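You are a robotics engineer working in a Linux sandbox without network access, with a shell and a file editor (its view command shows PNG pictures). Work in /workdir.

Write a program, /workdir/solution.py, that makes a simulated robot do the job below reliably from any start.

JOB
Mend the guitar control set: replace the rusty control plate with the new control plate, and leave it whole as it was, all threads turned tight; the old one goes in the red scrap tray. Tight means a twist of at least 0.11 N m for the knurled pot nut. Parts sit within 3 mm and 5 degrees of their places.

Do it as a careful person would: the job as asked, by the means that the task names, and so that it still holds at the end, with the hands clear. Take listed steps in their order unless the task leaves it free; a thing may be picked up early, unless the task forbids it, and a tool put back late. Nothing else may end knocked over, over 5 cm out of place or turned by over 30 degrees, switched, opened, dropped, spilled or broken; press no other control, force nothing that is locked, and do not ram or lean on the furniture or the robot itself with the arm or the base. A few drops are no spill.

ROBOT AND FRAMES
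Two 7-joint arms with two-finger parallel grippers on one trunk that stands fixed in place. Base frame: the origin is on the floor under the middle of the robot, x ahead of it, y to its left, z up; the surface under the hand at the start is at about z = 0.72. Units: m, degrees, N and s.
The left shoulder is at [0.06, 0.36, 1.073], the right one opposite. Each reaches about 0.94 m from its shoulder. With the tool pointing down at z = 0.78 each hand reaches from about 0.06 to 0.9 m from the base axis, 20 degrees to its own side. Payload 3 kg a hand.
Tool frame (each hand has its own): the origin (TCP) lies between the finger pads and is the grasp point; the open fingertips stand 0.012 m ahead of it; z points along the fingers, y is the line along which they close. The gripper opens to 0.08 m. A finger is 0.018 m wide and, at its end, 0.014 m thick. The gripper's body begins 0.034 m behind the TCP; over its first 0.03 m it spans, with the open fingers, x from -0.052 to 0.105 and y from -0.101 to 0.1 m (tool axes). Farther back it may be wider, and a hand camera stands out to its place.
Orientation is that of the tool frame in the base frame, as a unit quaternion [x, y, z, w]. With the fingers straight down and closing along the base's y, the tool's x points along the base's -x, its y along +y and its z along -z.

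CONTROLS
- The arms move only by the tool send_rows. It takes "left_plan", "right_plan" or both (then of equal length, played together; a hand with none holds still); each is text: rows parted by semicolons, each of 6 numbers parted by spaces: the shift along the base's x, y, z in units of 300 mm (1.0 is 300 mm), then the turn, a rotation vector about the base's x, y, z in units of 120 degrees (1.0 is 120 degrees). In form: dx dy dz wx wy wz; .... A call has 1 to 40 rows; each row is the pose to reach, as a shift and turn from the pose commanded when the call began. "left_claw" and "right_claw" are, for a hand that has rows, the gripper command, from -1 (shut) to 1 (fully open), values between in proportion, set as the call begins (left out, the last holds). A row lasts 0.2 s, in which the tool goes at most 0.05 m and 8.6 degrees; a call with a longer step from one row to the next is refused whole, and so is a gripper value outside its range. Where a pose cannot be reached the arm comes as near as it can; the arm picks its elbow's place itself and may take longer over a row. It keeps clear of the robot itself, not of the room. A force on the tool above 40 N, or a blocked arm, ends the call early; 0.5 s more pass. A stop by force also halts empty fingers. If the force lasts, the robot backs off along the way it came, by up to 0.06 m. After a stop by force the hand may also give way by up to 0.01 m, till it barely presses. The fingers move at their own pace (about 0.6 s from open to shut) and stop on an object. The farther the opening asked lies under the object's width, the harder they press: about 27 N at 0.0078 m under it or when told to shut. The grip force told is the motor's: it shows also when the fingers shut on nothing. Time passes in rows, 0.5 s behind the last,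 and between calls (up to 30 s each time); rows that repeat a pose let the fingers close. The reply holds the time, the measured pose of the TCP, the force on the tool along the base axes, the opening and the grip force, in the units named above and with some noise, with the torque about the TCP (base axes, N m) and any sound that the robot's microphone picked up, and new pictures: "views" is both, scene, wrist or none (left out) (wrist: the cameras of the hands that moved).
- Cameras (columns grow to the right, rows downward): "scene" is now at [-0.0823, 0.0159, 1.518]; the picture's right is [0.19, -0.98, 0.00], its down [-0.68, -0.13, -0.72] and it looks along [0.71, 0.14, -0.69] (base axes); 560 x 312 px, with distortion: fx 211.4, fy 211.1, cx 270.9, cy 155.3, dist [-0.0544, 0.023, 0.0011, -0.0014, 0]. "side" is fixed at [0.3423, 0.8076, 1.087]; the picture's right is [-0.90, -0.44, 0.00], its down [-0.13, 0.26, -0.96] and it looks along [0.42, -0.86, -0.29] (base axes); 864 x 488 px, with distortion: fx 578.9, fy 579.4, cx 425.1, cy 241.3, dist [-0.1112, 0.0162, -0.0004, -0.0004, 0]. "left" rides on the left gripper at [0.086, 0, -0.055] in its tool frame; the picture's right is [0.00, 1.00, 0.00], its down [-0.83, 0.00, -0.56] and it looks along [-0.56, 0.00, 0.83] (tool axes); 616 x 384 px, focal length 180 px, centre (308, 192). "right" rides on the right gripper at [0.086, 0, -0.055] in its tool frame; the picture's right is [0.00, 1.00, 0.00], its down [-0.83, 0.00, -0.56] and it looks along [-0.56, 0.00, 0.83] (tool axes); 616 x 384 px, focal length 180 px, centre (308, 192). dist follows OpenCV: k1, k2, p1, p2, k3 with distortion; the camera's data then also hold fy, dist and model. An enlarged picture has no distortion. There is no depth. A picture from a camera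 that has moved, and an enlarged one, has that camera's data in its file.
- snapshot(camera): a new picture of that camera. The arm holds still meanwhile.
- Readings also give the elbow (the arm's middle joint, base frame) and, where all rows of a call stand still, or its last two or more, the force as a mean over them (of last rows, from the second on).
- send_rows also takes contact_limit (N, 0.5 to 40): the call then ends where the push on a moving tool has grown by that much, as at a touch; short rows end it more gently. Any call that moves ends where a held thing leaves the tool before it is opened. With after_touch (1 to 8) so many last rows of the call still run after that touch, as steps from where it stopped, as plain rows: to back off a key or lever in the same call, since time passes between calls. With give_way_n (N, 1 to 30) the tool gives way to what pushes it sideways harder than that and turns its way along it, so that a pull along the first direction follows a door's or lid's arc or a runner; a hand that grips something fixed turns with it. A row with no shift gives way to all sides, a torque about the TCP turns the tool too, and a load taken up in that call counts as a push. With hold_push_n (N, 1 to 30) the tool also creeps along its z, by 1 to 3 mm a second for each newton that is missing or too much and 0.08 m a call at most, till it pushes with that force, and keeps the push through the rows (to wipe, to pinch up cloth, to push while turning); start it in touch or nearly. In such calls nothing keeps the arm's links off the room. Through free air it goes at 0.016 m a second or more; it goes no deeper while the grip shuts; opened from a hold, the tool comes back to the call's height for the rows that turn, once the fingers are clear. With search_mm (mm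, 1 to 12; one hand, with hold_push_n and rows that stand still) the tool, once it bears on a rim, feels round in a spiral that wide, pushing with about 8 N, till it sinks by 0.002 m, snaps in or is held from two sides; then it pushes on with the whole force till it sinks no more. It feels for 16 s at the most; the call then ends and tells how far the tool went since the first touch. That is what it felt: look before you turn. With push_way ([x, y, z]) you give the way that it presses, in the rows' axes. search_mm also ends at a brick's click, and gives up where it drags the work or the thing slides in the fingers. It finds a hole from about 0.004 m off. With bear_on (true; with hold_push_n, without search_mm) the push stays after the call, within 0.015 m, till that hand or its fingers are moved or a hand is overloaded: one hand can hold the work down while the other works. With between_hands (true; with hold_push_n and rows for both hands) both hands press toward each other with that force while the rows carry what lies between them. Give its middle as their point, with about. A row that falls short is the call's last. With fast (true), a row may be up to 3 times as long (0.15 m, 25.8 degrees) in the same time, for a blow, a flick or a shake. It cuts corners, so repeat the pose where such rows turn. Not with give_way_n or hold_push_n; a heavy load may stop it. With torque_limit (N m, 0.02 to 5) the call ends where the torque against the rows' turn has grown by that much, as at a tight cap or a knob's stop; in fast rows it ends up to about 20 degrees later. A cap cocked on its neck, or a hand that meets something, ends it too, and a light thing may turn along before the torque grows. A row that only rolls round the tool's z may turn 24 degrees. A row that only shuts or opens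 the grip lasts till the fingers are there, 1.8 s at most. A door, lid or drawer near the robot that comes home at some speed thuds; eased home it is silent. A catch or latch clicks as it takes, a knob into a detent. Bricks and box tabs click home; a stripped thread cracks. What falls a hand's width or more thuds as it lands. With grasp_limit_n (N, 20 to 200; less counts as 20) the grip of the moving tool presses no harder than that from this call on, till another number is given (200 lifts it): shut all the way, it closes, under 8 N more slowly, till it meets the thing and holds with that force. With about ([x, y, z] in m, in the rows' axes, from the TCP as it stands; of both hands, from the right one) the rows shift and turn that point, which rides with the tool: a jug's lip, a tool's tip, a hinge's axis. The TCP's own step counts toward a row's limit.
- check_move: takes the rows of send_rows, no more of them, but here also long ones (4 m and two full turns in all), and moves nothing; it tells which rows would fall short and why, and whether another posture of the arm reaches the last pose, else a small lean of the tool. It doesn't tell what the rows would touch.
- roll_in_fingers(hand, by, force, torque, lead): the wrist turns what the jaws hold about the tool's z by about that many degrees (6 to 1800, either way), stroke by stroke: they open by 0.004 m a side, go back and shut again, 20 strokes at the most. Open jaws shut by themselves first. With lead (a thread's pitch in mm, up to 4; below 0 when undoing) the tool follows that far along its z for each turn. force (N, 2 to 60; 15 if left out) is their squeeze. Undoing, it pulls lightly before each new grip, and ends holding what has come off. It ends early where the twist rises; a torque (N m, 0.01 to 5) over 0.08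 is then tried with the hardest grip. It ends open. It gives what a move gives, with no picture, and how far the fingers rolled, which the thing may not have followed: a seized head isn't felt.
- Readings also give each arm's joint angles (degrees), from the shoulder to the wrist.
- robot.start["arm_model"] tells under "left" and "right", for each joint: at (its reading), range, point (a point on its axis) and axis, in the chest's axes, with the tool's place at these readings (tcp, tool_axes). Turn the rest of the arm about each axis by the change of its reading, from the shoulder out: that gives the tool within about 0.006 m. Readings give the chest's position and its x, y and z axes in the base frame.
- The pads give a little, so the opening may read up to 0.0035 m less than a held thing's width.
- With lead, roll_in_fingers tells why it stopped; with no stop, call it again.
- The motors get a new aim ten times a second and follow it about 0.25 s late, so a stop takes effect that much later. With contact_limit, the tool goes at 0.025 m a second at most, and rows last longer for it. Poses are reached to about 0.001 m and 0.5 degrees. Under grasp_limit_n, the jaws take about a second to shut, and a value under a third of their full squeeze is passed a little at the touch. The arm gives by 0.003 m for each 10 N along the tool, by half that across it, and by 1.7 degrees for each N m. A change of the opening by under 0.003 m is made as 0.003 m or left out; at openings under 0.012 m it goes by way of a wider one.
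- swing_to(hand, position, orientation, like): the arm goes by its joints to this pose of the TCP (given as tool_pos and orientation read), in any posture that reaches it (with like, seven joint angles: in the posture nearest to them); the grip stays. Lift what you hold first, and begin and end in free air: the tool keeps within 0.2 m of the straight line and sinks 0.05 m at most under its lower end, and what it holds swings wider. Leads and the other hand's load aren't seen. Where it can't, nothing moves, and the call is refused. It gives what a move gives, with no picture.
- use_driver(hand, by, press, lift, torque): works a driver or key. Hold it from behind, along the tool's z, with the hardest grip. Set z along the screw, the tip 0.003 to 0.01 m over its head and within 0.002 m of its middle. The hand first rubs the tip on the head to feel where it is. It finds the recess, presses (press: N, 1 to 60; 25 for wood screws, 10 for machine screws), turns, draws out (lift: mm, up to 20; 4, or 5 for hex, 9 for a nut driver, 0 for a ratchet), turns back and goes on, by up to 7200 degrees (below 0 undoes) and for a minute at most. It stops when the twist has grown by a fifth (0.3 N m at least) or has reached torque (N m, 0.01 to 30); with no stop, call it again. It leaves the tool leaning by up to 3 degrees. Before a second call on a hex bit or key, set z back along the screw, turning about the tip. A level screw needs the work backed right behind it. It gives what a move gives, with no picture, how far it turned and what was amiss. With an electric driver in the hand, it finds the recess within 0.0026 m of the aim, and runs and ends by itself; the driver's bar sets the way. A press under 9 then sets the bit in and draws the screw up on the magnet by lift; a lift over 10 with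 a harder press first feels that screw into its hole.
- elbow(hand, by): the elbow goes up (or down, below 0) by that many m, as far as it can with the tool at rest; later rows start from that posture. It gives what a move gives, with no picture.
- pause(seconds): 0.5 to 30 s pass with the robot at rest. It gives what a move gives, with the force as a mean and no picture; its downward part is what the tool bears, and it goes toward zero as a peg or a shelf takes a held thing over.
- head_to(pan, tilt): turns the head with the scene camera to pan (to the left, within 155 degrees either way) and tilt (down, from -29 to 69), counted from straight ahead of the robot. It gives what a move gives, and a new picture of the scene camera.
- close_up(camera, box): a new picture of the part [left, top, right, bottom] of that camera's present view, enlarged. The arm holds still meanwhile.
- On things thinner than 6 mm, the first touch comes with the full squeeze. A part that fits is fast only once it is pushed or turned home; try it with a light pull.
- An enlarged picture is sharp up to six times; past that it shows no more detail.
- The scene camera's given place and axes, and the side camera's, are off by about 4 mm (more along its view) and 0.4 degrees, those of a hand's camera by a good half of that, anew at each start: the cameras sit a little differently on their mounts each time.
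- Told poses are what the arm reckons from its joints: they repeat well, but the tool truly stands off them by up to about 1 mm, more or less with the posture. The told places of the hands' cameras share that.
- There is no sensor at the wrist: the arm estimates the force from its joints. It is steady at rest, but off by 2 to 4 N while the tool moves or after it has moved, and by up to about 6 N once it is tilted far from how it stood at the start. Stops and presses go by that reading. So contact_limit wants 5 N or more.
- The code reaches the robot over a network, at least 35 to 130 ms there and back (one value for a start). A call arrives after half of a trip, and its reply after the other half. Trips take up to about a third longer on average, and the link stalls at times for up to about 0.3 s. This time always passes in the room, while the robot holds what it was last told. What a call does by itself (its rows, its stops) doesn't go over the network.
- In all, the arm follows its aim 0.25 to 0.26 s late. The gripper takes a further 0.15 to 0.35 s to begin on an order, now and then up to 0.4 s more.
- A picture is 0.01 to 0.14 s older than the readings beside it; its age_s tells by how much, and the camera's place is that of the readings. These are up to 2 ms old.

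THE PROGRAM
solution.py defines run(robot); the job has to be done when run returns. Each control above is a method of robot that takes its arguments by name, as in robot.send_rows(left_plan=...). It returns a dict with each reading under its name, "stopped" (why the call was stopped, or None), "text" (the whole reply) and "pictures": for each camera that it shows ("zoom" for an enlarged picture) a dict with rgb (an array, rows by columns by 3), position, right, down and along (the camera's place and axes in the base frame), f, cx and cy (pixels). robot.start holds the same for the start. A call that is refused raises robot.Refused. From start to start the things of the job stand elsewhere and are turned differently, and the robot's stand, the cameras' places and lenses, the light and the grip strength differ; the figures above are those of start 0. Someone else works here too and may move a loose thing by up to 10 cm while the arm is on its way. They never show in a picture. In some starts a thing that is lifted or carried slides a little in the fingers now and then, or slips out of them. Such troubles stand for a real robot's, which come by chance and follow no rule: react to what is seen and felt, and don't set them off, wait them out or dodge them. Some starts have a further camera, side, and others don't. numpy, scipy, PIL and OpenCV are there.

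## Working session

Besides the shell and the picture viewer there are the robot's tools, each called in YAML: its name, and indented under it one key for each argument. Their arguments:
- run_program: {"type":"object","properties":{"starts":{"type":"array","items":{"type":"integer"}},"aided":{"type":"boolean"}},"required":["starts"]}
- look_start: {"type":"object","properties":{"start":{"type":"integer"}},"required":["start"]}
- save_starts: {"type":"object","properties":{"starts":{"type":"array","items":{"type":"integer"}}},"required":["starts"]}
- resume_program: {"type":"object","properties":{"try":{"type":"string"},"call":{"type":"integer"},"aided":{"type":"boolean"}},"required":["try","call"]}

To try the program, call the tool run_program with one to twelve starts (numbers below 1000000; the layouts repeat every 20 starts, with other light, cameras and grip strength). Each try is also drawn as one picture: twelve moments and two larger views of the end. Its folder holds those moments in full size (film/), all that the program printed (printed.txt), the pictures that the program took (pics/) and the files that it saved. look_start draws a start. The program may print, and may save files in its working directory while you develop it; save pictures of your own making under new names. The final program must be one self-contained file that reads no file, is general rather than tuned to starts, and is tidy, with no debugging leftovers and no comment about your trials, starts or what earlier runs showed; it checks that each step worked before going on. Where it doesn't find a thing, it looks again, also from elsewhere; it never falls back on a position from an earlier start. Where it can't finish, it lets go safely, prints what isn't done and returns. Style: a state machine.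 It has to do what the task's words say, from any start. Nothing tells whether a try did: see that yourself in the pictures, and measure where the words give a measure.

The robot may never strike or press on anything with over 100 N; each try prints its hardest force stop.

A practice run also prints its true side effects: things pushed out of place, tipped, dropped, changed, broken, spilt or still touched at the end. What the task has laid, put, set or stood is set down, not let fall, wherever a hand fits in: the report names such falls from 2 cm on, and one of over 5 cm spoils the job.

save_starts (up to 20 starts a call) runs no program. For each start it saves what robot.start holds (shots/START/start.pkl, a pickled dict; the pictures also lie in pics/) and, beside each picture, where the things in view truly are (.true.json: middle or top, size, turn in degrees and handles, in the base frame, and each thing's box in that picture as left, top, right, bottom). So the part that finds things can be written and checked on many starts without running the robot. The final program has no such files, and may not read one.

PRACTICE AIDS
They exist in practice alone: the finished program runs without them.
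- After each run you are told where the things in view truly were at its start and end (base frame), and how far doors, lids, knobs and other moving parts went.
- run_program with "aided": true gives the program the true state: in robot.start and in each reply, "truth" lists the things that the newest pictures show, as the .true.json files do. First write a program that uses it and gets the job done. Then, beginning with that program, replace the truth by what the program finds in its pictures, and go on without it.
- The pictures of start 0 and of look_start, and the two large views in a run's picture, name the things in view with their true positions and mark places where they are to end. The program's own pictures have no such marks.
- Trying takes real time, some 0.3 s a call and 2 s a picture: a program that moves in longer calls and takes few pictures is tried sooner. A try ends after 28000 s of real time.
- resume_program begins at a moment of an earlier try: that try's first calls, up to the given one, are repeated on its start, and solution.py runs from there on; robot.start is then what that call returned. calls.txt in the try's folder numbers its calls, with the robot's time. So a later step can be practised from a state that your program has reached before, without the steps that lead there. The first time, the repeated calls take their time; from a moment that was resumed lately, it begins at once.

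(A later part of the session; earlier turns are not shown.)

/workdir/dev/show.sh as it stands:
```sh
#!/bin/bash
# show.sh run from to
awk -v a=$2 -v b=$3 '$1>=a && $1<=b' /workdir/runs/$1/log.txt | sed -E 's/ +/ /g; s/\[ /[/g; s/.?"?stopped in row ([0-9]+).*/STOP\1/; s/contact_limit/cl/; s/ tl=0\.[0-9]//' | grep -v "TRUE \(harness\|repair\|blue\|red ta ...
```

```bash
cd /workdir/dev; ./show.sh 032_start100 250 305 190 | grep -v "^ *[0-9]* [0-9.]* TRUE \(knurled\|scrap\)"
```

```text
 250 443.5 fit PLATE [250] q=0.80 [736. 65.7 770.2 0.6 -0.3 -113.3] d [-0.5 -0.4 0. 0. 0. 0.2] 
 251 445.2 r 1 [0. 0. 0. 0. 0. 0.] o=0 {'grasp_limit_n': 200} -> [734.7 62.5 778.5] h=66.5 tl=3.9 w=32.8 g=24.2 F=[-1.1, -0.5, -1.2] Mz=0.07 
 252 447.6 r 9 [0. 0. 35. 0. 0. 0.] {'cl': 20} -> [735. 62.3 812.6] h=66.4 tl=3.9 w=32.8 g=23.7 F=[0.4, -0.6, -1.1] Mz=0.04 
 252 447.6 == scrap_plate rusty plate
 253 448.8 r 3 [0. 0. 13.4 0. 0. 0. ] -> [735.2 62.1 827. ] h=66.5 tl=3.9 w=32.8 g=23.6 F=[0.3, 0.3, -0.8] Mz=0.08 
 254 450.8 r 7 [4.9 -106.9 3.1 0.5 0.1 -50. ] -> [739.8 -44.6 829.5] h=16.8 tl=4.0 w=32.8 g=24.1 F=[-0.1, 1.0, -0.4] Mz=0.16 
 254 450.8 DROP rusty plate
 255 451.8 r 1 [0. 0. 0. 0. 0. 0.] o=47 -> [739.9 -44.5 829.7] h=16.8 tl=4.0 w=46.8 g=0.1 F=[0.1, 0.7, 0.4] Mz=0.24 
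 256 453.7 r 1 [0. 0. 0. 0. 0. 0.] o=0 -> [739.8 -44.9 829.9] h=16.8 tl=4.2 w=0.0 g=18.2 F=[-0.2, 1.2, -0.4] Mz=0.23 
 256 453.7 !! SETBACK scrap_plate the right hand was stopped on its way
 256 453.7 == recover rusty plate
 257 454.5 r 1 [0. 0. 0. 0. 0. 0.] -> [739.8 -44.9 829.8] h=16.8 tl=4.2 w=0.0 g=17.7 F=[-0.1, 1.1, -0.3] Mz=0.24 
 258 455.5 r 1 [0. 0. 0. 0. 0. 0.] o=10 -> [739.8 -44.9 829.8] h=16.8 tl=4.2 w=10.1 g=0.1 F=[-0.1, 1.2, -0.3] Mz=0.23 
 258 455.5 == find rusty plate
 259 457.1 r 5 [-36.7 1.2 74.2 -1.1 4. -16.9] -> [703.4 -43.3 904. ] h=-0.0 w=10.1 g=0.2 F=[-1.1, 0.5, -1.6] Mz=0.13 
 260 457.1 TRUE rusty control plate [0.747, -0.061, 0.734] -176.0 0
 261 460.0 r 11 [32.8 -19.2 -0. 0.3 -0.1 69.9] -> [736.2 -62.3 903.8] h=69.3 w=10.1 g=0.0 F=[-1.7, 1.8, -1.6] Mz=0.16 
 263 464.6 r 19 [-3.1 35.9 0.2 -0.3 -0.3 -129.4] -> [732.8 -26.7 904.4] h=-59.9 w=10.1 g=0.0 F=[-1.2, -0.3, -1.1] Mz=0.19 
 264 464.6 fit PLATE [260, 262, 264] q=0.87 [747.3 -61.4 733. -1.6 0.2 -175.8] d [0.2 -0.3 0.8 -1.2 0.1 -0.1] 
 264 464.6 == pick_up rusty plate
 264 464.6 == drag_plate rusty plate
 265 473.7 r 1 [0. 0. 0. 0. 0. 0.] o=0 -> [732.8 -26.8 904.3] h=-59.9 w=0.0 g=19.1 F=[-1.1, -0.2, -1.1] Mz=0.18 
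 266 478.7 r 22 [14.5 -34.6 -78.3 -0.1 0.1 154.1] -> [747.5 -61.3 826. ] h=94.2 w=0.0 g=19.3 F=[-0.6, 1.6, 0.5] Mz=0.06 
 267 480.9 r 3 [-0.2 -0.1 -28.5 -0.2 -0. -0. ] {'cl': 12} -> [746.9 -60.9 797.5] h=94.1 w=0.0 g=18.7 F=[-0.6, 0.5, 2.7] Mz=0.25 
 268 480.9 fit PLATE [268] q=0.93 [747.2 -61.2 733. -1.6 0.2 -175.8] d [-0.1 0.2 0. 0. 0. -0. ] 
 269 483.2 r 8 [0. 0. -35. 0. 0. 0.] {'cl': 9} -> [747. -61.6 762.8] h=94.1 w=0.0 g=18.7 F=[-0.8, 0.9, 1.8] Mz=0.03 
 270 487.7 r 30 [0. 0. -30. 0. 0. 0.] {'cl': 5} -> [747.7 -61. 747.7] h=94.1 w=0.0 g=19.5 F=[0.1, 1.1, 1.1] Mz=0.26 STOP19
 271 490.9 r 13 [-10.9 -22.5 0. 0. 0. 0. ] {'hold_push_n': 6, 'push_way': [0, 0, -1]} -> [737. -82.8 747.7] h=94.1 w=0.0 g=18.6 F=[0.5, 4.0, 7.1] Mz=-0.03 
 272 492.7 r 6 [0. 0. 78.3 0. -0. 0. ] -> [736.3 -84. 822.7] h=94.1 w=0.0 g=19.3 F=[-1.0, 0.1, -0.2] Mz=0.22 
 272 492.7 == find rusty plate
 273 493.9 r 3 [0. 0. 3.3 0. -0. 0. ] -> [736.6 -84.1 825.9] h=94.1 w=0.0 g=18.9 F=[0.6, 1.6, -0.2] Mz=0.25 
 274 497.3 r 14 [-37. 7.2 78.1 -0.1 0.1 -94.2] -> [699.7 -76.5 903.5] h=-0.1 w=0.0 g=19.0 F=[0.0, 0.9, -0.5] Mz=0.2 
 275 497.3 TRUE rusty control plate [0.738, -0.08, 0.734] -176.0 0
 276 500.2 r 11 [33. -19.2 0.5 0.2 -0.3 70. ] -> [732.5 -95.6 904.3] h=69.9 w=0.0 g=19.0 F=[-1.0, 1.5, -0.1] Mz=0.18 
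 278 504.8 r 19 [-2.9 36. -0.3 0.2 0.1 -130. ] -> [729. -59.8 903.7] h=-59.8 w=0.0 g=18.8 F=[0.5, 0.4, 0.0] Mz=0.16 
 279 504.8 fit PLATE [275, 277, 279] q=0.83 [738.4 -80.4 732.6 5. 0.3 -176.1] d [-0.1 0.2 -0.6 3.7 0.2 -0.1] 
 279 504.8 == pick_up rusty plate
 280 513.4 r 1 [0. 0. 0. 0. 0. 0.] o=43 -> [729.1 -59.9 903.9] h=-59.8 w=43.1 g=0.1 F=[0.6, 0.3, 0.0] Mz=0.15 
 281 516.1 r 11 [5.2 -20.8 -77.9 -0.1 -0.4 63.8] -> [734.7 -80.2 825.6] h=3.9 w=43.1 g=0.0 F=[-2.0, 0.0, 0.1] Mz=0.13 
 282 518.6 r 3 [-0.4 -0.5 -35.4 -0.3 0.1 0. ] {'cl': 12} -> [734.3 -80.9 791. ] h=3.9 w=43.1 g=0.0 F=[-0.6, -2.0, 0.2] Mz=0.31 
 283 518.6 fit PLATE [283] q=0.89 [738. -80.7 732.6 5. 0.3 -176.3] d [-0.3 -0.3 0. 0. 0. -0.3] 
 284 521.5 r 11 [-0.3 -0.1 -43.8 0.1 0.1 -0.2] {'cl': 9} -> [734.1 -81.3 746.8] h=3.9 w=43.1 g=0.0 F=[-0.7, 0.4, -0.3] Mz=0.14 
 285 523.2 r 15 [0. 0. -15. 0. 0. 0.] {'cl': 5} -> [734.2 -81.2 745.3] h=3.9 w=42.8 g=0.0 F=[-0.5, -0.3, 0.7] Mz=0.15 STOP6
 286 524.0 r 1 [0. 0. 0.8 0. 0. 0. ] -> [734.2 -80.9 746.4] h=3.9 w=43.1 g=0.1 F=[1.0, 0.4, -1.0] Mz=0.06 
 287 524.0 fit PLATE [287] q=0.75 [738.2 -80.2 732.6 5. 0.3 -176.3] d [0.1 0.6 0. 0. 0. 0.1] 
 288 525.9 r 1 [0. 0. 0. 0. 0. 0.] o=0 {'grasp_limit_n': 200} -> [733.7 -81.2 746.3] h=3.6 w=32.8 g=24.1 F=[-1.7, 1.1, 0.1] Mz=0.04 
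 289 528.3 r 9 [0. 0. 35. 0. 0. 0.] {'cl': 20} -> [734. -80.8 780.9] h=3.6 w=32.8 g=23.9 F=[-1.2, 2.3, -2.6] Mz=0.1 
 289 528.3 == scrap_plate rusty plate
 290 529.9 r 5 [0. 0. 45.1 -0. 0. 0. ] -> [733.8 -81. 825.6] h=3.6 w=32.8 g=23.8 F=[-0.8, 0.4, -1.6] Mz=0.01 
 291 531.2 r 4 [7. -2.3 11. 5. 0.4 -4.2] -> [740.8 -83.6 837. ] h=-0.3 tl=4.6 w=32.8 g=23.4 F=[1.2, 0.5, -1.5] Mz=0.19 
 292 531.2 TRUE rusty control plate [0.745, -0.082, 0.825] 180.0 5
 292 531.2 fit TRAY [292] q=0.92 [741.7 -80.2 729. 0. 0. 0.2] d [-3.6 1.2 0. 0. 0. 0.6] 
 293 532.6 r 3 [-3.5 1.4 -0.4 0. -0.1 0.3] {'cl': 12} -> [737.8 -81.8 836.9] h=-0.3 tl=4.6 w=32.8 g=24.1 F=[0.1, 0.6, -2.0] Mz=0.15 
 294 532.6 TRUE rusty control plate [0.742, -0.081, 0.825] 180.0 5
 294 532.6 fit PLATE [294] q=0.87 [741.1 -80.5 824.4 -1.7 -0.6 180.1] d [-1.1 -0.6 1.1 -1.7 -0.5 0.2] 
 295 535.6 r 4 [0.5 0.6 -41.4 -1.7 -0.6 0.1] {'cl': 12} -> [738.1 -81.5 795. ] h=-0.2 tl=3.1 w=32.8 g=24.6 F=[-2.5, -0.7, 0.1] Mz=0.15 
 296 537.8 r 8 [0. 0. -36. 0. 0. 0.] {'cl': 9} -> [738.1 -81.6 759.4] h=-0.2 tl=3.1 w=32.8 g=24.2 F=[-0.5, -0.3, -0.1] Mz=0.23 
 297 541.6 r 21 [0. 0. -20.5 0. 0. 0. ] {'cl': 5} -> [737.8 -81.9 747.2] h=-0.2 tl=3.1 w=32.8 g=24.2 F=[-1.7, 1.1, 1.0] Mz=0.2 STOP16
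 298 542.8 r 1 [0. 0. 0. 0. 0. 0.] o=43 -> [737.9 -81.9 747.3] h=-0.4 tl=3.0 w=42.6 g=0.1 F=[-1.3, 1.1, 0.6] Mz=0.19 
 299 544.4 r 5 [0. 0. 40. -0. -0. -0.] -> [737.8 -82.1 786.9] h=-0.2 tl=3.1 w=42.6 g=0.1 F=[-0.2, 1.2, -0.7] Mz=0.33 
 300 544.4 TRUE rusty control plate [0.742, -0.082, 0.734] 180.0 0
 300 544.4 TRUE red scrap tray [0.745, -0.082, 0.74] -90.0 0
 300 544.4 fit PLATE [300] q=0.91 [742.1 -82.2 733. 0. 0. -179.8] d [0.8 -1.3 0. 0. 0. 0. ] 
 300 544.4 == pick_up new plate
 301 546.6 r 7 [0. 0. 89.1 -0. 0. 0. ] -> [737.6 -80.9 876.2] h=-0.2 tl=3.1 w=42.6 g=0.2 F=[-1.7, -0.3, -1.9] Mz=0.11 
 302 550.1 r 15 [-317.6 -369.1 123.8 -3.1 0.5 0.2] o=80 -> [419.8 -450.9 999.5] h=0.2 w=79.8 g=0.0 F=[-0.1, 0.7, -1.5] Mz=0.22 
 303 551.3 l 1 [0. 0. 0. 0. 0. 0.] o=43 -> [419.7 450.1 999.6] h=0.3 w=43.1 g=0.0 F=[1.6, 0.0, -1.8] Mz=-0.03 
 304 554.8 l 14 [275.1 -139.6 -173.6 -0.1 0.1 -90.5] -> [694.8 309.4 826.3] h=-90.2 w=43.1 g=0.1 F=[-0.3, 0.0, -1.4] Mz=0.0 
 305 557.0 l 3 [-0. 1.1 -30.6 -0. 0. -0. ] {'cl': 12} -> [695.1 311.4 795.8] h=-90.2 w=43.1 g=0.0 F=[1.8, 0.4, 0.6] Mz=0.11 
```

```bash
cd /workdir/dev; ./show.sh 032_start102 244 300 190 | grep -v "^ *[0-9]* [0-9.]* TRUE \(knurled\)"
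```

```text
 244 444.9 r 9 [0. 0. 35. 0. 0. 0.] {'cl': 20} -> [663.6 -140.3 777. ] h=191.7 w=32.6 g=23.2 F=[0.7, 0.6, -0.9] Mz=0.15 
 244 444.9 == scrap_plate rusty plate
 245 446.5 r 5 [0. 0. 49. 0. -0. -0.] -> [663.7 -140.8 825.8] h=191.6 w=32.6 g=23.3 F=[1.0, 0.6, -1.2] Mz=0.09 
 246 450.6 r 18 [-45.7 -63.8 6.8 -0.1 0.7 -136. ] -> [617.9 -204. 832.7] h=55.7 w=32.6 g=23.3 F=[0.8, 1.5, -0.2] Mz=0.26 
 246 450.6 DROP rusty plate
 247 451.8 r 1 [0. 0. 0. 0. 0. 0.] o=47 -> [618. -204. 832.7] h=55.8 w=46.6 g=0.1 F=[0.7, 1.2, 0.6] Mz=0.23 
 248 453.4 r 1 [0. 0. 0. 0. 0. 0.] o=0 -> [618. -204. 832.7] h=55.8 w=0.0 g=18.0 F=[0.7, 1.2, 0.6] Mz=0.23 
 248 453.4 !! SETBACK scrap_plate the right hand was stopped on its way
 248 453.4 == recover rusty plate
 249 454.2 r 1 [0. 0. 0. 0. 0. 0.] -> [618. -204. 832.7] h=55.8 w=0.0 g=17.8 F=[0.6, 1.2, 0.5] Mz=0.22 
 250 455.2 r 1 [0. 0. 0. 0. 0. 0.] o=10 -> [618. -204. 832.7] h=55.8 w=10.0 g=0.1 F=[0.7, 1.2, 0.5] Mz=0.22 
 250 455.2 == find rusty plate
 251 457.8 r 10 [-42.7 -3.5 71.3 -0.4 -0.1 -56.3] -> [575.6 -208. 904. ] h=-0.5 w=10.0 g=0.1 F=[0.6, 1.5, -0.2] Mz=0.1 
 252 457.8 TRUE rusty control plate [0.618, -0.208, 0.747] 56.0 11
 253 460.6 r 11 [32.7 -18.6 -0. -0.3 -0. 70. ] -> [608.4 -226.1 904.2] h=69.5 w=10.0 g=0.0 F=[-0.6, 1.3, -0.4] Mz=0.3 
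 255 465.1 r 19 [-2.9 35.7 -0.2 -0.1 -0.1 -129.9] -> [604.9 -190.6 903.7] h=-60.4 w=10.0 g=0.0 F=[1.1, -1.4, -0.6] Mz=0.26 
 256 465.1 fit PLATE [252, 254, 256] q=0.82 [618. -207.6 746.3 5.3 -9.1 56.1] d [0.5 0.1 0.6 2.1 0.3 -0.1] 
 256 465.1 == pick_up rusty plate
 256 465.1 == drag_plate rusty plate
 257 473.4 r 1 [0. 0. 0. 0. 0. 0.] o=0 -> [604.9 -190.6 903.7] h=-60.4 w=0.0 g=18.2 F=[1.0, -1.3, -0.6] Mz=0.27 
 258 477.4 r 17 [-0.7 -37.9 -77.7 0.1 -0.4 116.5] -> [604.7 -228.3 826.1] h=55.8 w=0.0 g=18.2 F=[0.0, 1.1, 1.2] Mz=0.49 
 259 479.1 r 3 [-0.5 -0.2 -19.3 -0. -0. 0.3] {'cl': 12} -> [604.3 -228.6 806.6] h=56.2 w=0.0 g=17.8 F=[0.2, -0.1, 1.4] Mz=0.3 
 260 479.1 fit PLATE [260] q=0.89 [618.1 -207.2 746.3 5.3 -9.1 56. ] d [0.1 0.4 0. 0. 0. -0.1] 
 261 481.4 r 8 [0. 0. -35. 0. 0. 0.] {'cl': 9} -> [604. -228.7 772. ] h=56.2 w=0.0 g=18.3 F=[-0.3, 0.6, 0.8] Mz=0.38 
 262 485.3 r 30 [0. 0. -30. 0. 0. 0.] {'cl': 5} -> [604.3 -228.2 759.4] h=56.2 w=0.0 g=18.3 F=[-0.7, -0.8, 2.1] Mz=0.26 STOP17
 263 488.5 r 13 [-6.9 24. 0. 0. 0. 0. ] {'hold_push_n': 6, 'push_way': [0, 0, -1]} -> [597.7 -205.5 759.1] h=56.2 w=0.0 g=18.5 F=[0.8, -1.4, 6.3] Mz=0.24 
 264 490.3 r 6 [0. 0. 66.9 0. -0. -0. ] -> [596.9 -204.7 823.7] h=56.2 w=0.0 g=17.9 F=[0.6, 0.5, -0.2] Mz=0.12 
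 264 490.3 == find rusty plate
 265 491.4 r 3 [0. 0. 2.3 -0. -0. 0. ] -> [597.2 -204.8 826.3] h=56.2 w=0.0 g=17.8 F=[0.7, 0.4, -0.4] Mz=0.1 
 266 494.0 r 10 [-24. 14.7 77.7 0.1 -0. -56.7] -> [573.4 -189.8 904. ] h=-0.5 w=0.0 g=18.5 F=[0.6, 0.2, 0.2] Mz=0.04 
 267 494.0 TRUE rusty control plate [0.611, -0.187, 0.747] 55.0 11
 267 494.0 TRUE red scrap tray [0.589, -0.209, 0.74] -90.0 0
 268 496.9 r 11 [32.8 -19.3 -0. -0.2 0.1 70. ] -> [606. -209.3 904.2] h=69.6 w=0.0 g=18.4 F=[-0.3, 1.5, -0.7] Mz=0.33 
 270 501.3 r 19 [-2.6 36.3 -0.2 0.1 0.1 -130.1] -> [603.4 -172.7 903.8] h=-60.4 w=0.0 g=18.3 F=[0.7, 0.2, 1.3] Mz=0.24 
 271 501.3 fit PLATE [267, 269, 271] q=0.82 [611.1 -186.9 746.6 6.1 -8.8 54.7] d [0. 0.3 0.6 2.2 0.7 0.1] 
 271 501.3 == pick_up rusty plate
 271 501.3 == drag_plate rusty plate
 272 510.3 r 1 [0. 0. 0. 0. 0. 0.] o=0 -> [603.4 -172.8 903.8] h=-60.4 w=0.0 g=18.0 F=[0.7, 0.2, 1.3] Mz=0.25 
 273 514.3 r 17 [-6.6 -34.6 -77.8 -0.1 -0.2 115.1] -> [596.6 -207.3 825.7] h=54.7 w=0.0 g=17.8 F=[0.4, -0.6, 1.4] Mz=0.3 
 274 516.0 r 3 [0.2 -0.1 -18.4 -0.1 0.1 0. ] {'cl': 12} -> [596.9 -207.7 807. ] h=54.6 w=0.0 g=18.0 F=[0.1, 1.1, 1.5] Mz=0.42 
 275 516.0 fit PLATE [275] q=0.90 [610.5 -187.3 746.6 6.1 -8.8 54.7] d [-0.5 -0.4 0. 0. 0. -0. ] 
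 276 518.2 r 8 [0. 0. -35. 0. 0. 0.] {'cl': 9} -> [597. -207.5 772.8] h=54.6 w=0.0 g=18.0 F=[1.1, 1.1, 0.7] Mz=0.43 
 277 522.4 r 30 [0. 0. -30. 0. 0. 0.] {'cl': 5} -> [596.9 -207.1 759.4] h=54.6 w=0.0 g=18.2 F=[0.8, 1.0, 1.6] Mz=0.25 STOP18
 278 524.6 r 8 [8.5 -12.3 0. 0. 0. 0. ] {'hold_push_n': 6, 'push_way': [0, 0, -1]} -> [605.6 -218.1 758.3] h=54.5 w=0.0 g=17.9 F=[-1.1, 3.9, 6.3] Mz=0.17 
 279 526.4 r 6 [0. 0. 67.7 0. -0. 0. ] -> [605.1 -220.1 823.2] h=54.6 w=0.0 g=17.8 F=[-0.6, 1.0, -0.8] Mz=0.14 
 279 526.4 == find rusty plate
 280 527.5 r 3 [0. 0. 2.8 0. 0. -0. ] -> [605.2 -219.8 826.3] h=54.6 w=0.0 g=18.5 F=[-0.1, 0.2, -0.7] Mz=0.24 
 281 529.9 r 9 [-28.7 24.2 77.7 0. 0.1 -55.1] -> [576.8 -195.7 903.7] h=-0.5 w=0.0 g=18.4 F=[0.1, 1.6, 0.5] Mz=0.15 
 282 529.9 TRUE rusty control plate [0.62, -0.199, 0.747] 51.0 11
 282 529.9 TRUE red scrap tray [0.594, -0.219, 0.74] -89.0 0
 283 532.8 r 11 [32.7 -18.9 0.3 -0.2 -0.1 70. ] -> [609.4 -214.6 903.9] h=69.4 w=0.0 g=18.6 F=[0.4, 0.0, 0.2] Mz=0.07 
 285 537.2 r 19 [-2.8 36.1 0.1 0.1 -0.4 -129.9] -> [606.8 -179. 904.4] h=-60.3 w=0.0 g=18.5 F=[0.0, -0.1, 0.4] Mz=0.35 
 286 537.2 fit PLATE [282, 284, 286] q=0.84 [620. -199.3 746.3 7.1 -8.4 51.4] d [-0.4 -0.5 0.6 2.9 -0.1 -0.2] 
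 286 537.2 == pick_up rusty plate
 286 537.2 == drag_plate rusty plate
 287 545.1 r 1 [0. 0. 0. 0. 0. 0.] o=0 -> [606.8 -179. 904.4] h=-60.2 w=0.0 g=18.1 F=[0.1, -0.1, 0.5] Mz=0.35 
 288 548.9 r 16 [-2.2 -40. -78.4 -0.1 0.5 111.5] -> [604.1 -218.5 825.9] h=51.1 w=0.0 g=18.5 F=[0.5, 1.2, 0.5] Mz=0.37 
 289 550.6 r 3 [0.5 -0.5 -18.8 0.2 0.2 0.3] {'cl': 12} -> [604.8 -218.6 806.9] h=51.5 w=0.0 g=18.1 F=[0.3, 0.6, 0.3] Mz=0.22 
 290 550.6 fit PLATE [290] q=0.87 [619.4 -199.7 746.3 7.1 -8.4 51.5] d [-0.6 -0.4 0. 0. 0. 0.1] 
 291 552.9 r 8 [0. 0. -35. 0. 0. 0.] {'cl': 9} -> [604.8 -219.3 771.9] h=51.5 w=0.0 g=18.0 F=[0.3, -0.3, 1.2] Mz=0.48 
 292 557.0 r 30 [0. 0. -30. 0. 0. 0.] {'cl': 5} -> [605.4 -219.4 758.7] h=51.5 w=0.0 g=17.8 F=[0.9, 0.2, 1.8] Mz=0.27 STOP18
 293 559.4 r 8 [-13.2 7.2 0. 0. 0. 0. ] {'hold_push_n': 6, 'push_way': [0, 0, -1]} -> [592.9 -212. 758.6] h=51.4 w=0.0 g=18.0 F=[2.9, -0.2, 6.2] Mz=0.14 
 294 561.2 r 6 [0. 0. 67.4 -0. -0. 0. ] -> [591.2 -211.8 822.5] h=51.4 w=0.0 g=18.0 F=[0.9, 1.2, 0.6] Mz=0.12 
 294 561.2 == find rusty plate
 295 562.3 r 3 [0. 0. 3.5 0. -0. 0. ] -> [591.3 -212. 827. ] h=51.4 w=0.0 g=18.0 F=[1.0, 1.8, 0.1] Mz=0.05 
 296 564.7 r 9 [-21.1 17.6 77. 0.1 -0. -51.9] -> [570.6 -194.5 904.1] h=-0.5 w=0.0 g=17.8 F=[-0.3, -0.7, -0.9] Mz=0.29 
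 297 564.7 TRUE rusty control plate [0.608, -0.193, 0.747] 50.0 11
 297 564.7 TRUE red scrap tray [0.587, -0.213, 0.74] -89.0 0
 298 567.6 r 11 [32.6 -18.9 -0.1 -0.1 -0.2 70. ] -> [603. -213.4 904. ] h=69.6 w=0.0 g=18.3 F=[1.0, 0.4, 1.6] Mz=0.28 
 300 572.0 r 19 [-2.6 36.1 -0. 0.2 0.1 -130.1] -> [600.7 -177. 903.2] h=-60.7 w=0.0 g=18.2 F=[-0.5, 0.5, -0.3] Mz=0.27 
```

```bash
cd /workdir/dev; ./show.sh 032_start101 425 490 190 | grep -v "^ *[0-9]* [0-9.]* TRUE \(knurled\|scrap\|red\)"; ls ../runs/032_start101
```

```text
 425 839.7 l 8 [-33.8 -14.3 80. 0.1 -0. 41.7] -> [508.8 73.2 904.3] h=-0.3 w=0.0 g=24.0 F=[-0.2, -2.1, 0.1] Mz=-0.13 
 426 839.7 TRUE new control plate [0.547, 0.079, 0.721] -87.0 0
 427 842.6 l 11 [33.3 19.1 -0.3 0.1 -0.2 -70. ] -> [542.7 93.1 904.1] h=-70.4 w=0.0 g=24.3 F=[-1.6, -4.8, 1.4] Mz=0.1 
 429 847.1 l 19 [-3.9 -36.9 -0.1 0.2 -0.1 130. ] -> [538.4 55.7 904. ] h=59.6 w=0.0 g=23.8 F=[0.4, -0.7, 2.0] Mz=-0.01 
 430 847.1 fit PLATE [426, 428, 430] q=0.88 [547.2 80.3 720. 0.3 -0.2 -87.3] d [-0.3 0.3 1.3 -2.6 1. 0.6] 
 430 847.1 == pick_up new plate
 431 855.4 l 1 [0. 0. 0. 0. 0. 0.] o=43 -> [538.5 55.8 904. ] h=59.5 w=43.3 g=0.0 F=[0.6, -0.8, 2.0] Mz=-0.01 
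 432 860.2 l 21 [8.9 20.5 -78. -0.2 -0.1 -146.7] -> [547.7 76.4 825.7] h=-87.4 w=43.3 g=0.1 F=[-0.4, -1.9, 2.8] Mz=0.18 
 433 863.2 l 4 [-0.3 -0.1 -48. -0.2 0.2 0.2] {'cl': 12} -> [547.4 76.7 777.6] h=-86.9 w=43.3 g=0.0 F=[-0.3, -0.9, 2.7] Mz=0.13 
 434 863.2 fit PLATE [434] q=0.99 [547.6 79.7 720. 0.3 -0.2 -87.5] d [0.4 -0.5 0. 0. 0. -0.2] 
 435 864.6 l 3 [0.4 -1. 0. 0.2 -0.1 -0.6] -> [547.3 75.2 777.7] h=-87.4 w=43.3 g=0.2 F=[0.2, 0.0, 3.2] Mz=0.05 
 436 865.8 l 3 [0.5 0.5 -0.1 0.2 -0.1 -0.1] -> [548.2 76.2 777.6] h=-87.9 w=43.3 g=0.0 F=[-0.1, -1.8, 3.0] Mz=0.01 
 437 868.8 l 11 [-0.4 -0.5 -42.9 -0.3 -0.1 0.4] {'cl': 9} -> [547.5 75.5 734.8] h=-87.4 w=43.3 g=0.1 F=[-0.7, -1.5, 2.3] Mz=0.25 
 438 870.4 l 15 [0. 0. -15. 0. 0. 0.] {'cl': 5} -> [547.7 75.4 732.8] h=-87.4 w=43.3 g=0.0 F=[0.1, -2.1, 3.2] Mz=0.16 STOP5
 439 871.2 l 1 [0. 0. 0.8 0. 0. 0. ] -> [547.7 75.2 733.5] h=-87.4 w=43.3 g=0.1 F=[-0.1, -2.6, 1.8] Mz=0.07 
 440 872.5 l 3 [0.1 0.5 0. 0.2 0.2 -0.1] -> [547.6 75.4 733.4] h=-87.4 w=43.3 g=0.0 F=[0.0, -3.1, 1.0] Mz=0.05 
 441 872.5 fit PLATE [441] q=0.98 [547.5 79.3 720. 0.3 -0.2 -87.5] d [-0.1 -0.4 0. 0. 0. 0. ] 
 442 874.8 l 1 [0. 0. 0. 0. 0. 0.] o=0 {'grasp_limit_n': 200} -> [547.6 75.5 733.3] h=-87.4 w=32.4 g=31.6 F=[0.0, -2.9, 1.0] Mz=0.04 
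 443 877.3 l 9 [0. 0. 35. 0. 0. 0.] {'cl': 20} -> [548. 75.8 768.2] h=-87.4 w=32.4 g=30.9 F=[-0.2, -0.4, 0.3] Mz=-0.03 
 443 877.3 == fit_plate new plate
 444 877.3 TRUE new control plate [0.548, 0.076, 0.755] -87.0 3
 444 877.3 fit PLATE [444] q=0.93 [547.9 76.4 754.5 -0. -3.2 -87.1] d [0. -3.2 -0.4 -0.3 -3. 0.4] 
 445 879.2 l 5 [0. 0. 57.8 0. -0. -0. ] -> [547.5 75.5 826.1] h=-87.4 w=32.4 g=30.8 F=[-0.9, -2.2, -2.4] Mz=-0.12 
 446 880.2 l 9 [66.3 -154.5 7.7 3.2 0.1 -3.3] -> [569. 26. 828.6] h=-88.4 tl=1.2 w=22.6 g=0.1 F=[1.1, -1.3, -0.6] Mz=-0.06 [STOP3
 446 880.2 !! SETBACK fit_plate the left hand was stopped on its way
 446 880.2 == recover new plate
 447 881.0 l 1 [0. 0. 0. 0. 0. 0.] -> [569. 25.9 828.7] h=-88.4 tl=1.1 w=0.0 g=24.0 F=[1.0, -2.5, -0.5] Mz=-0.07 
 448 882.2 l 1 [0. 0. 0. 0. 0. 0.] o=10 -> [569.1 26. 828.7] h=-88.4 tl=1.1 w=10.1 g=0.1 F=[1.2, -2.7, -0.6] Mz=-0.06 
 448 882.2 == find new plate
 449 885.6 l 14 [-40.1 1. 75.3 -1. -0.8 88. ] -> [528.7 26.7 903.6] h=-0.3 w=10.1 g=0.1 F=[-0.4, -1.6, 1.6] Mz=-0.19 
 450 885.6 TRUE new control plate [0.467, 0.046, 0.721] -123.0 0
 451 888.5 l 11 [33.6 18.9 0.4 -0.1 -0.1 -70. ] -> [563. 45.6 904.5] h=-70.5 w=10.1 g=0.1 F=[-1.5, -1.9, -0.5] Mz=-0.01 
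 453 893.1 l 19 [-4.7 -35.8 -0.5 0.1 0.2 128.3] -> [558.3 9.7 903.9] h=57.8 w=10.1 g=0.0 F=[-0.3, -0.5, 0.8] Mz=0.04 
 454 893.1 fit PLATE [450, 452, 454] q=0.71 [585.2 -42.3 734.3 -72.8 -3.4 -91.4] d [2.4 -93.4 -9.5 0.1 -0.9 -0.6] 
 454 893.1 - search new plate 
 455 901.9 l 10 [-29.3 17.3 0.1 0.1 0.1 -58.1] -> [528.6 27.1 904.3] h=-0.5 w=10.1 g=0.0 F=[0.7, -3.1, 1.4] Mz=0.01 
 456 901.9 cand [456] ['0.48 [465. 44.8 729. -125. ]', '0.38 [571. 30.8 729. -95. ]', '0.37 [571. 58.8 729. -95. ]']
 457 905.5 l 11 [33.7 18.5 -0.3 0.1 -0.1 -69.9] -> [562.3 45.9 903. ] h=-70.0 w=10.1 g=0.1 F=[-2.5, -1.3, 0.6] Mz=0.07 
 458 905.5 cand [458] ['0.56 [471. 50.8 729. -125. ]', '0.39 [455. 26.8 729. -120. ]', '0.37 [487. 74.8 729. -125. ]']
 459 909.2 l 11 [-91.3 4.9 -54. -0.4 0.1 69.6] -> [471.1 50.6 849.3] h=-0.3 w=10.1 g=0.1 F=[-0.9, -0.6, 2.5] Mz=0.08 
 461 912.8 l 14 [-0.1 0.2 -0.3 0.1 -0.1 -90. ] -> [470.9 50.2 848.8] h=-90.6 w=10.1 g=0.0 F=[-1.0, -3.1, 1.4] Mz=0.0 
 462 912.8 fit PLATE [460, 462] q=0.93 [467.3 46.5 720. -1.5 -0.1 -122.7] d [-3.7 -4.3 -9. -1.5 -0.1 2.3] 
 462 912.8 == pick_up new plate
 463 914.5 l 1 [0. 0. 0. 0. 0. 0.] o=43 -> [471. 50.2 849. ] h=-90.6 w=42.9 g=0.0 F=[-1.2, -3.1, 1.6] Mz=0.01 
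 464 916.5 l 7 [-5.9 -7. -23. -0.2 0.2 -32.1] -> [464.9 43.7 826.4] h=-122.5 w=42.9 g=0.1 F=[-0.1, -1.8, 2.6] Mz=0.12 
 465 919.5 l 4 [0.2 -0.5 -48.8 -0.2 -0.3 -0.2] {'cl': 12} -> [465.6 43.5 777.3] h=-123.0 w=42.9 g=0.1 F=[-0.9, -1.7, 3.6] Mz=0.1 
 466 919.5 fit PLATE [466] q=0.98 [467.3 46.3 720. -1.5 -0.1 -122.8] d [0.1 -0.2 0. 0. 0. -0.1] 
 467 920.9 l 3 [-0.4 -0.5 0. 0.2 -0. 0.2] -> [464.7 42.9 777.6] h=-123.0 w=42.9 g=0.2 F=[-0.3, -2.4, 3.3] Mz=0.04 
 468 922.1 l 3 [0.5 0.1 -0.3 0.2 -0. 0.2] -> [464.9 42.9 777.8] h=-122.5 w=42.9 g=0.1 F=[-0.8, -2.7, 2.7] Mz=0.0 
 469 924.9 l 11 [0.3 0.1 -43.2 -0.3 -0.1 -0.3] {'cl': 9} -> [465.6 42.8 734. ] h=-122.5 w=42.9 g=0.0 F=[-0.6, -1.5, 3.4] Mz=0.14 
 470 926.4 l 15 [0. 0. -15. 0. 0. 0.] {'cl': 5} -> [465.7 42.9 732.3] h=-122.5 w=42.9 g=0.1 F=[-0.9, -1.2, 4.3] Mz=0.17 STOP4
 471 927.2 l 1 [0. 0. 0.8 0. 0. 0. ] -> [465.7 42.8 733.5] h=-122.5 w=42.9 g=0.2 F=[-0.5, -1.1, 3.0] Mz=0.13 
 472 928.4 l 3 [-0.5 0.2 0. -0.3 -0.1 -0.3] -> [465.7 43. 733.5] h=-123.0 w=42.9 g=0.1 F=[-0.9, -0.9, 3.8] Mz=-0.02 
 473 929.6 l 3 [-0.5 -0. 0. 0.2 -0. 0.2] -> [464.8 43.1 733.7] h=-123.0 w=42.9 g=0.2 F=[-0.7, -0.9, 3.5] Mz=-0.01 
 474 929.6 fit PLATE [474] q=0.98 [467.1 45.9 720. -1.5 -0.1 -122.8] d [-0.3 -0.4 0. 0. 0. -0. ] 
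 475 931.6 l 1 [0. 0. 0. 0. 0. 0.] o=0 {'grasp_limit_n': 200} -> [464.8 43.1 733.6] h=-123.0 w=32.8 g=31.1 F=[-0.7, -0.6, 3.9] Mz=0.02 
 476 932.5 l 9 [0. 0. 35. 0. 0. 0.] {'cl': 20} -> [464.4 43.1 741.6] h=-122.9 w=19.5 g=0.0 F=[-0.8, -0.9, 1.5] Mz=-0.06 [STOP3
 476 932.5 !! SETBACK pick_up the new plate is not in the fingers
 476 932.5 == recover new plate
 477 933.3 l 1 [0. 0. 0. 0. 0. 0.] -> [464.4 42.9 741.5] h=-123.0 w=0.0 g=21.4 F=[-0.6, -0.8, 1.4] Mz=-0.07 
 478 934.3 l 1 [0. 0. 0. 0. 0. 0.] o=10 -> [464.4 42.9 741.5] h=-123.0 w=10.1 g=0.1 F=[-0.4, -0.8, 1.5] Mz=-0.08 
 479 938.4 l 17 [0. 0. 84.5 0. 0. 0. ] -> [464.8 43.3 825.8] h=-123.0 w=10.1 g=0.1 F=[-0.9, -2.6, -0.2] Mz=0.02 
 479 938.4 == find new plate
 480 942.6 l 18 [-38.1 2.6 78.2 0.1 0.4 122.7] -> [426.4 45.3 904.5] h=-0.2 w=10.1 g=0.0 F=[-1.0, -2.3, -0.5] Mz=-0.14 
 481 942.6 TRUE new control plate [0.47, 0.031, 0.721] -126.0 0
 482 945.5 l 11 [33.6 19.2 -0.5 0. 0. -70.1] -> [460. 65.4 904. ] h=-70.3 w=10.1 g=0.1 F=[-0.4, -1.9, 0.7] Mz=0.04 
 484 949.8 l 18 [-5.2 -35.8 -0. 0.1 -0.1 123.6] -> [454.9 29.4 904.2] h=53.4 w=10.1 g=0.0 F=[0.5, -0.6, -0.1] Mz=0.04 
 485 949.8 fit PLATE [481, 483, 485] q=0.94 [470.1 31.8 719.6 2.4 -0.4 -126.3] d [0.6 0.2 -0.5 -2.3 -0.2 -0.4] 
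 485 949.8 == pick_up new plate
 486 957.6 l 1 [0. 0. 0. 0. 0. 0.] o=43 -> [454.8 29.4 904.2] h=53.3 w=42.9 g=0.0 F=[0.5, -0.7, -0.1] Mz=0.06 
 487 962.8 l 23 [11.8 -0.7 -71.4 -0.2 0.1 -164. ] -> [466.7 28.3 832. ] h=-110.7 w=42.9 g=0.2 F=[0.4, -1.3, 5.0] Mz=0.07 
 488 964.2 l 4 [1.1 0.3 -6. -0.2 0.1 -15.6] -> [468. 28.8 826.4] h=-126.3 w=42.9 g=0.0 F=[0.3, -2.2, 2.7] Mz=0.12 
 489 967.2 l 4 [-0.2 -0.2 -49.1 -0.2 -0.1 0. ] {'cl': 12} -> [467.6 28.5 777.5] h=-126.3 w=42.9 g=0.0 F=[-0.8, -1.0, 2.7] Mz=0.18 
 490 967.2 fit PLATE [490] q=0.97 [470.2 31.3 719.6 2.4 -0.4 -126.2] d [0.1 -0.5 0. 0. 0. 0.1] 
calls.txt
film
film.png
log.txt
meta.pkl
pics
printed.txt
solution.py
```

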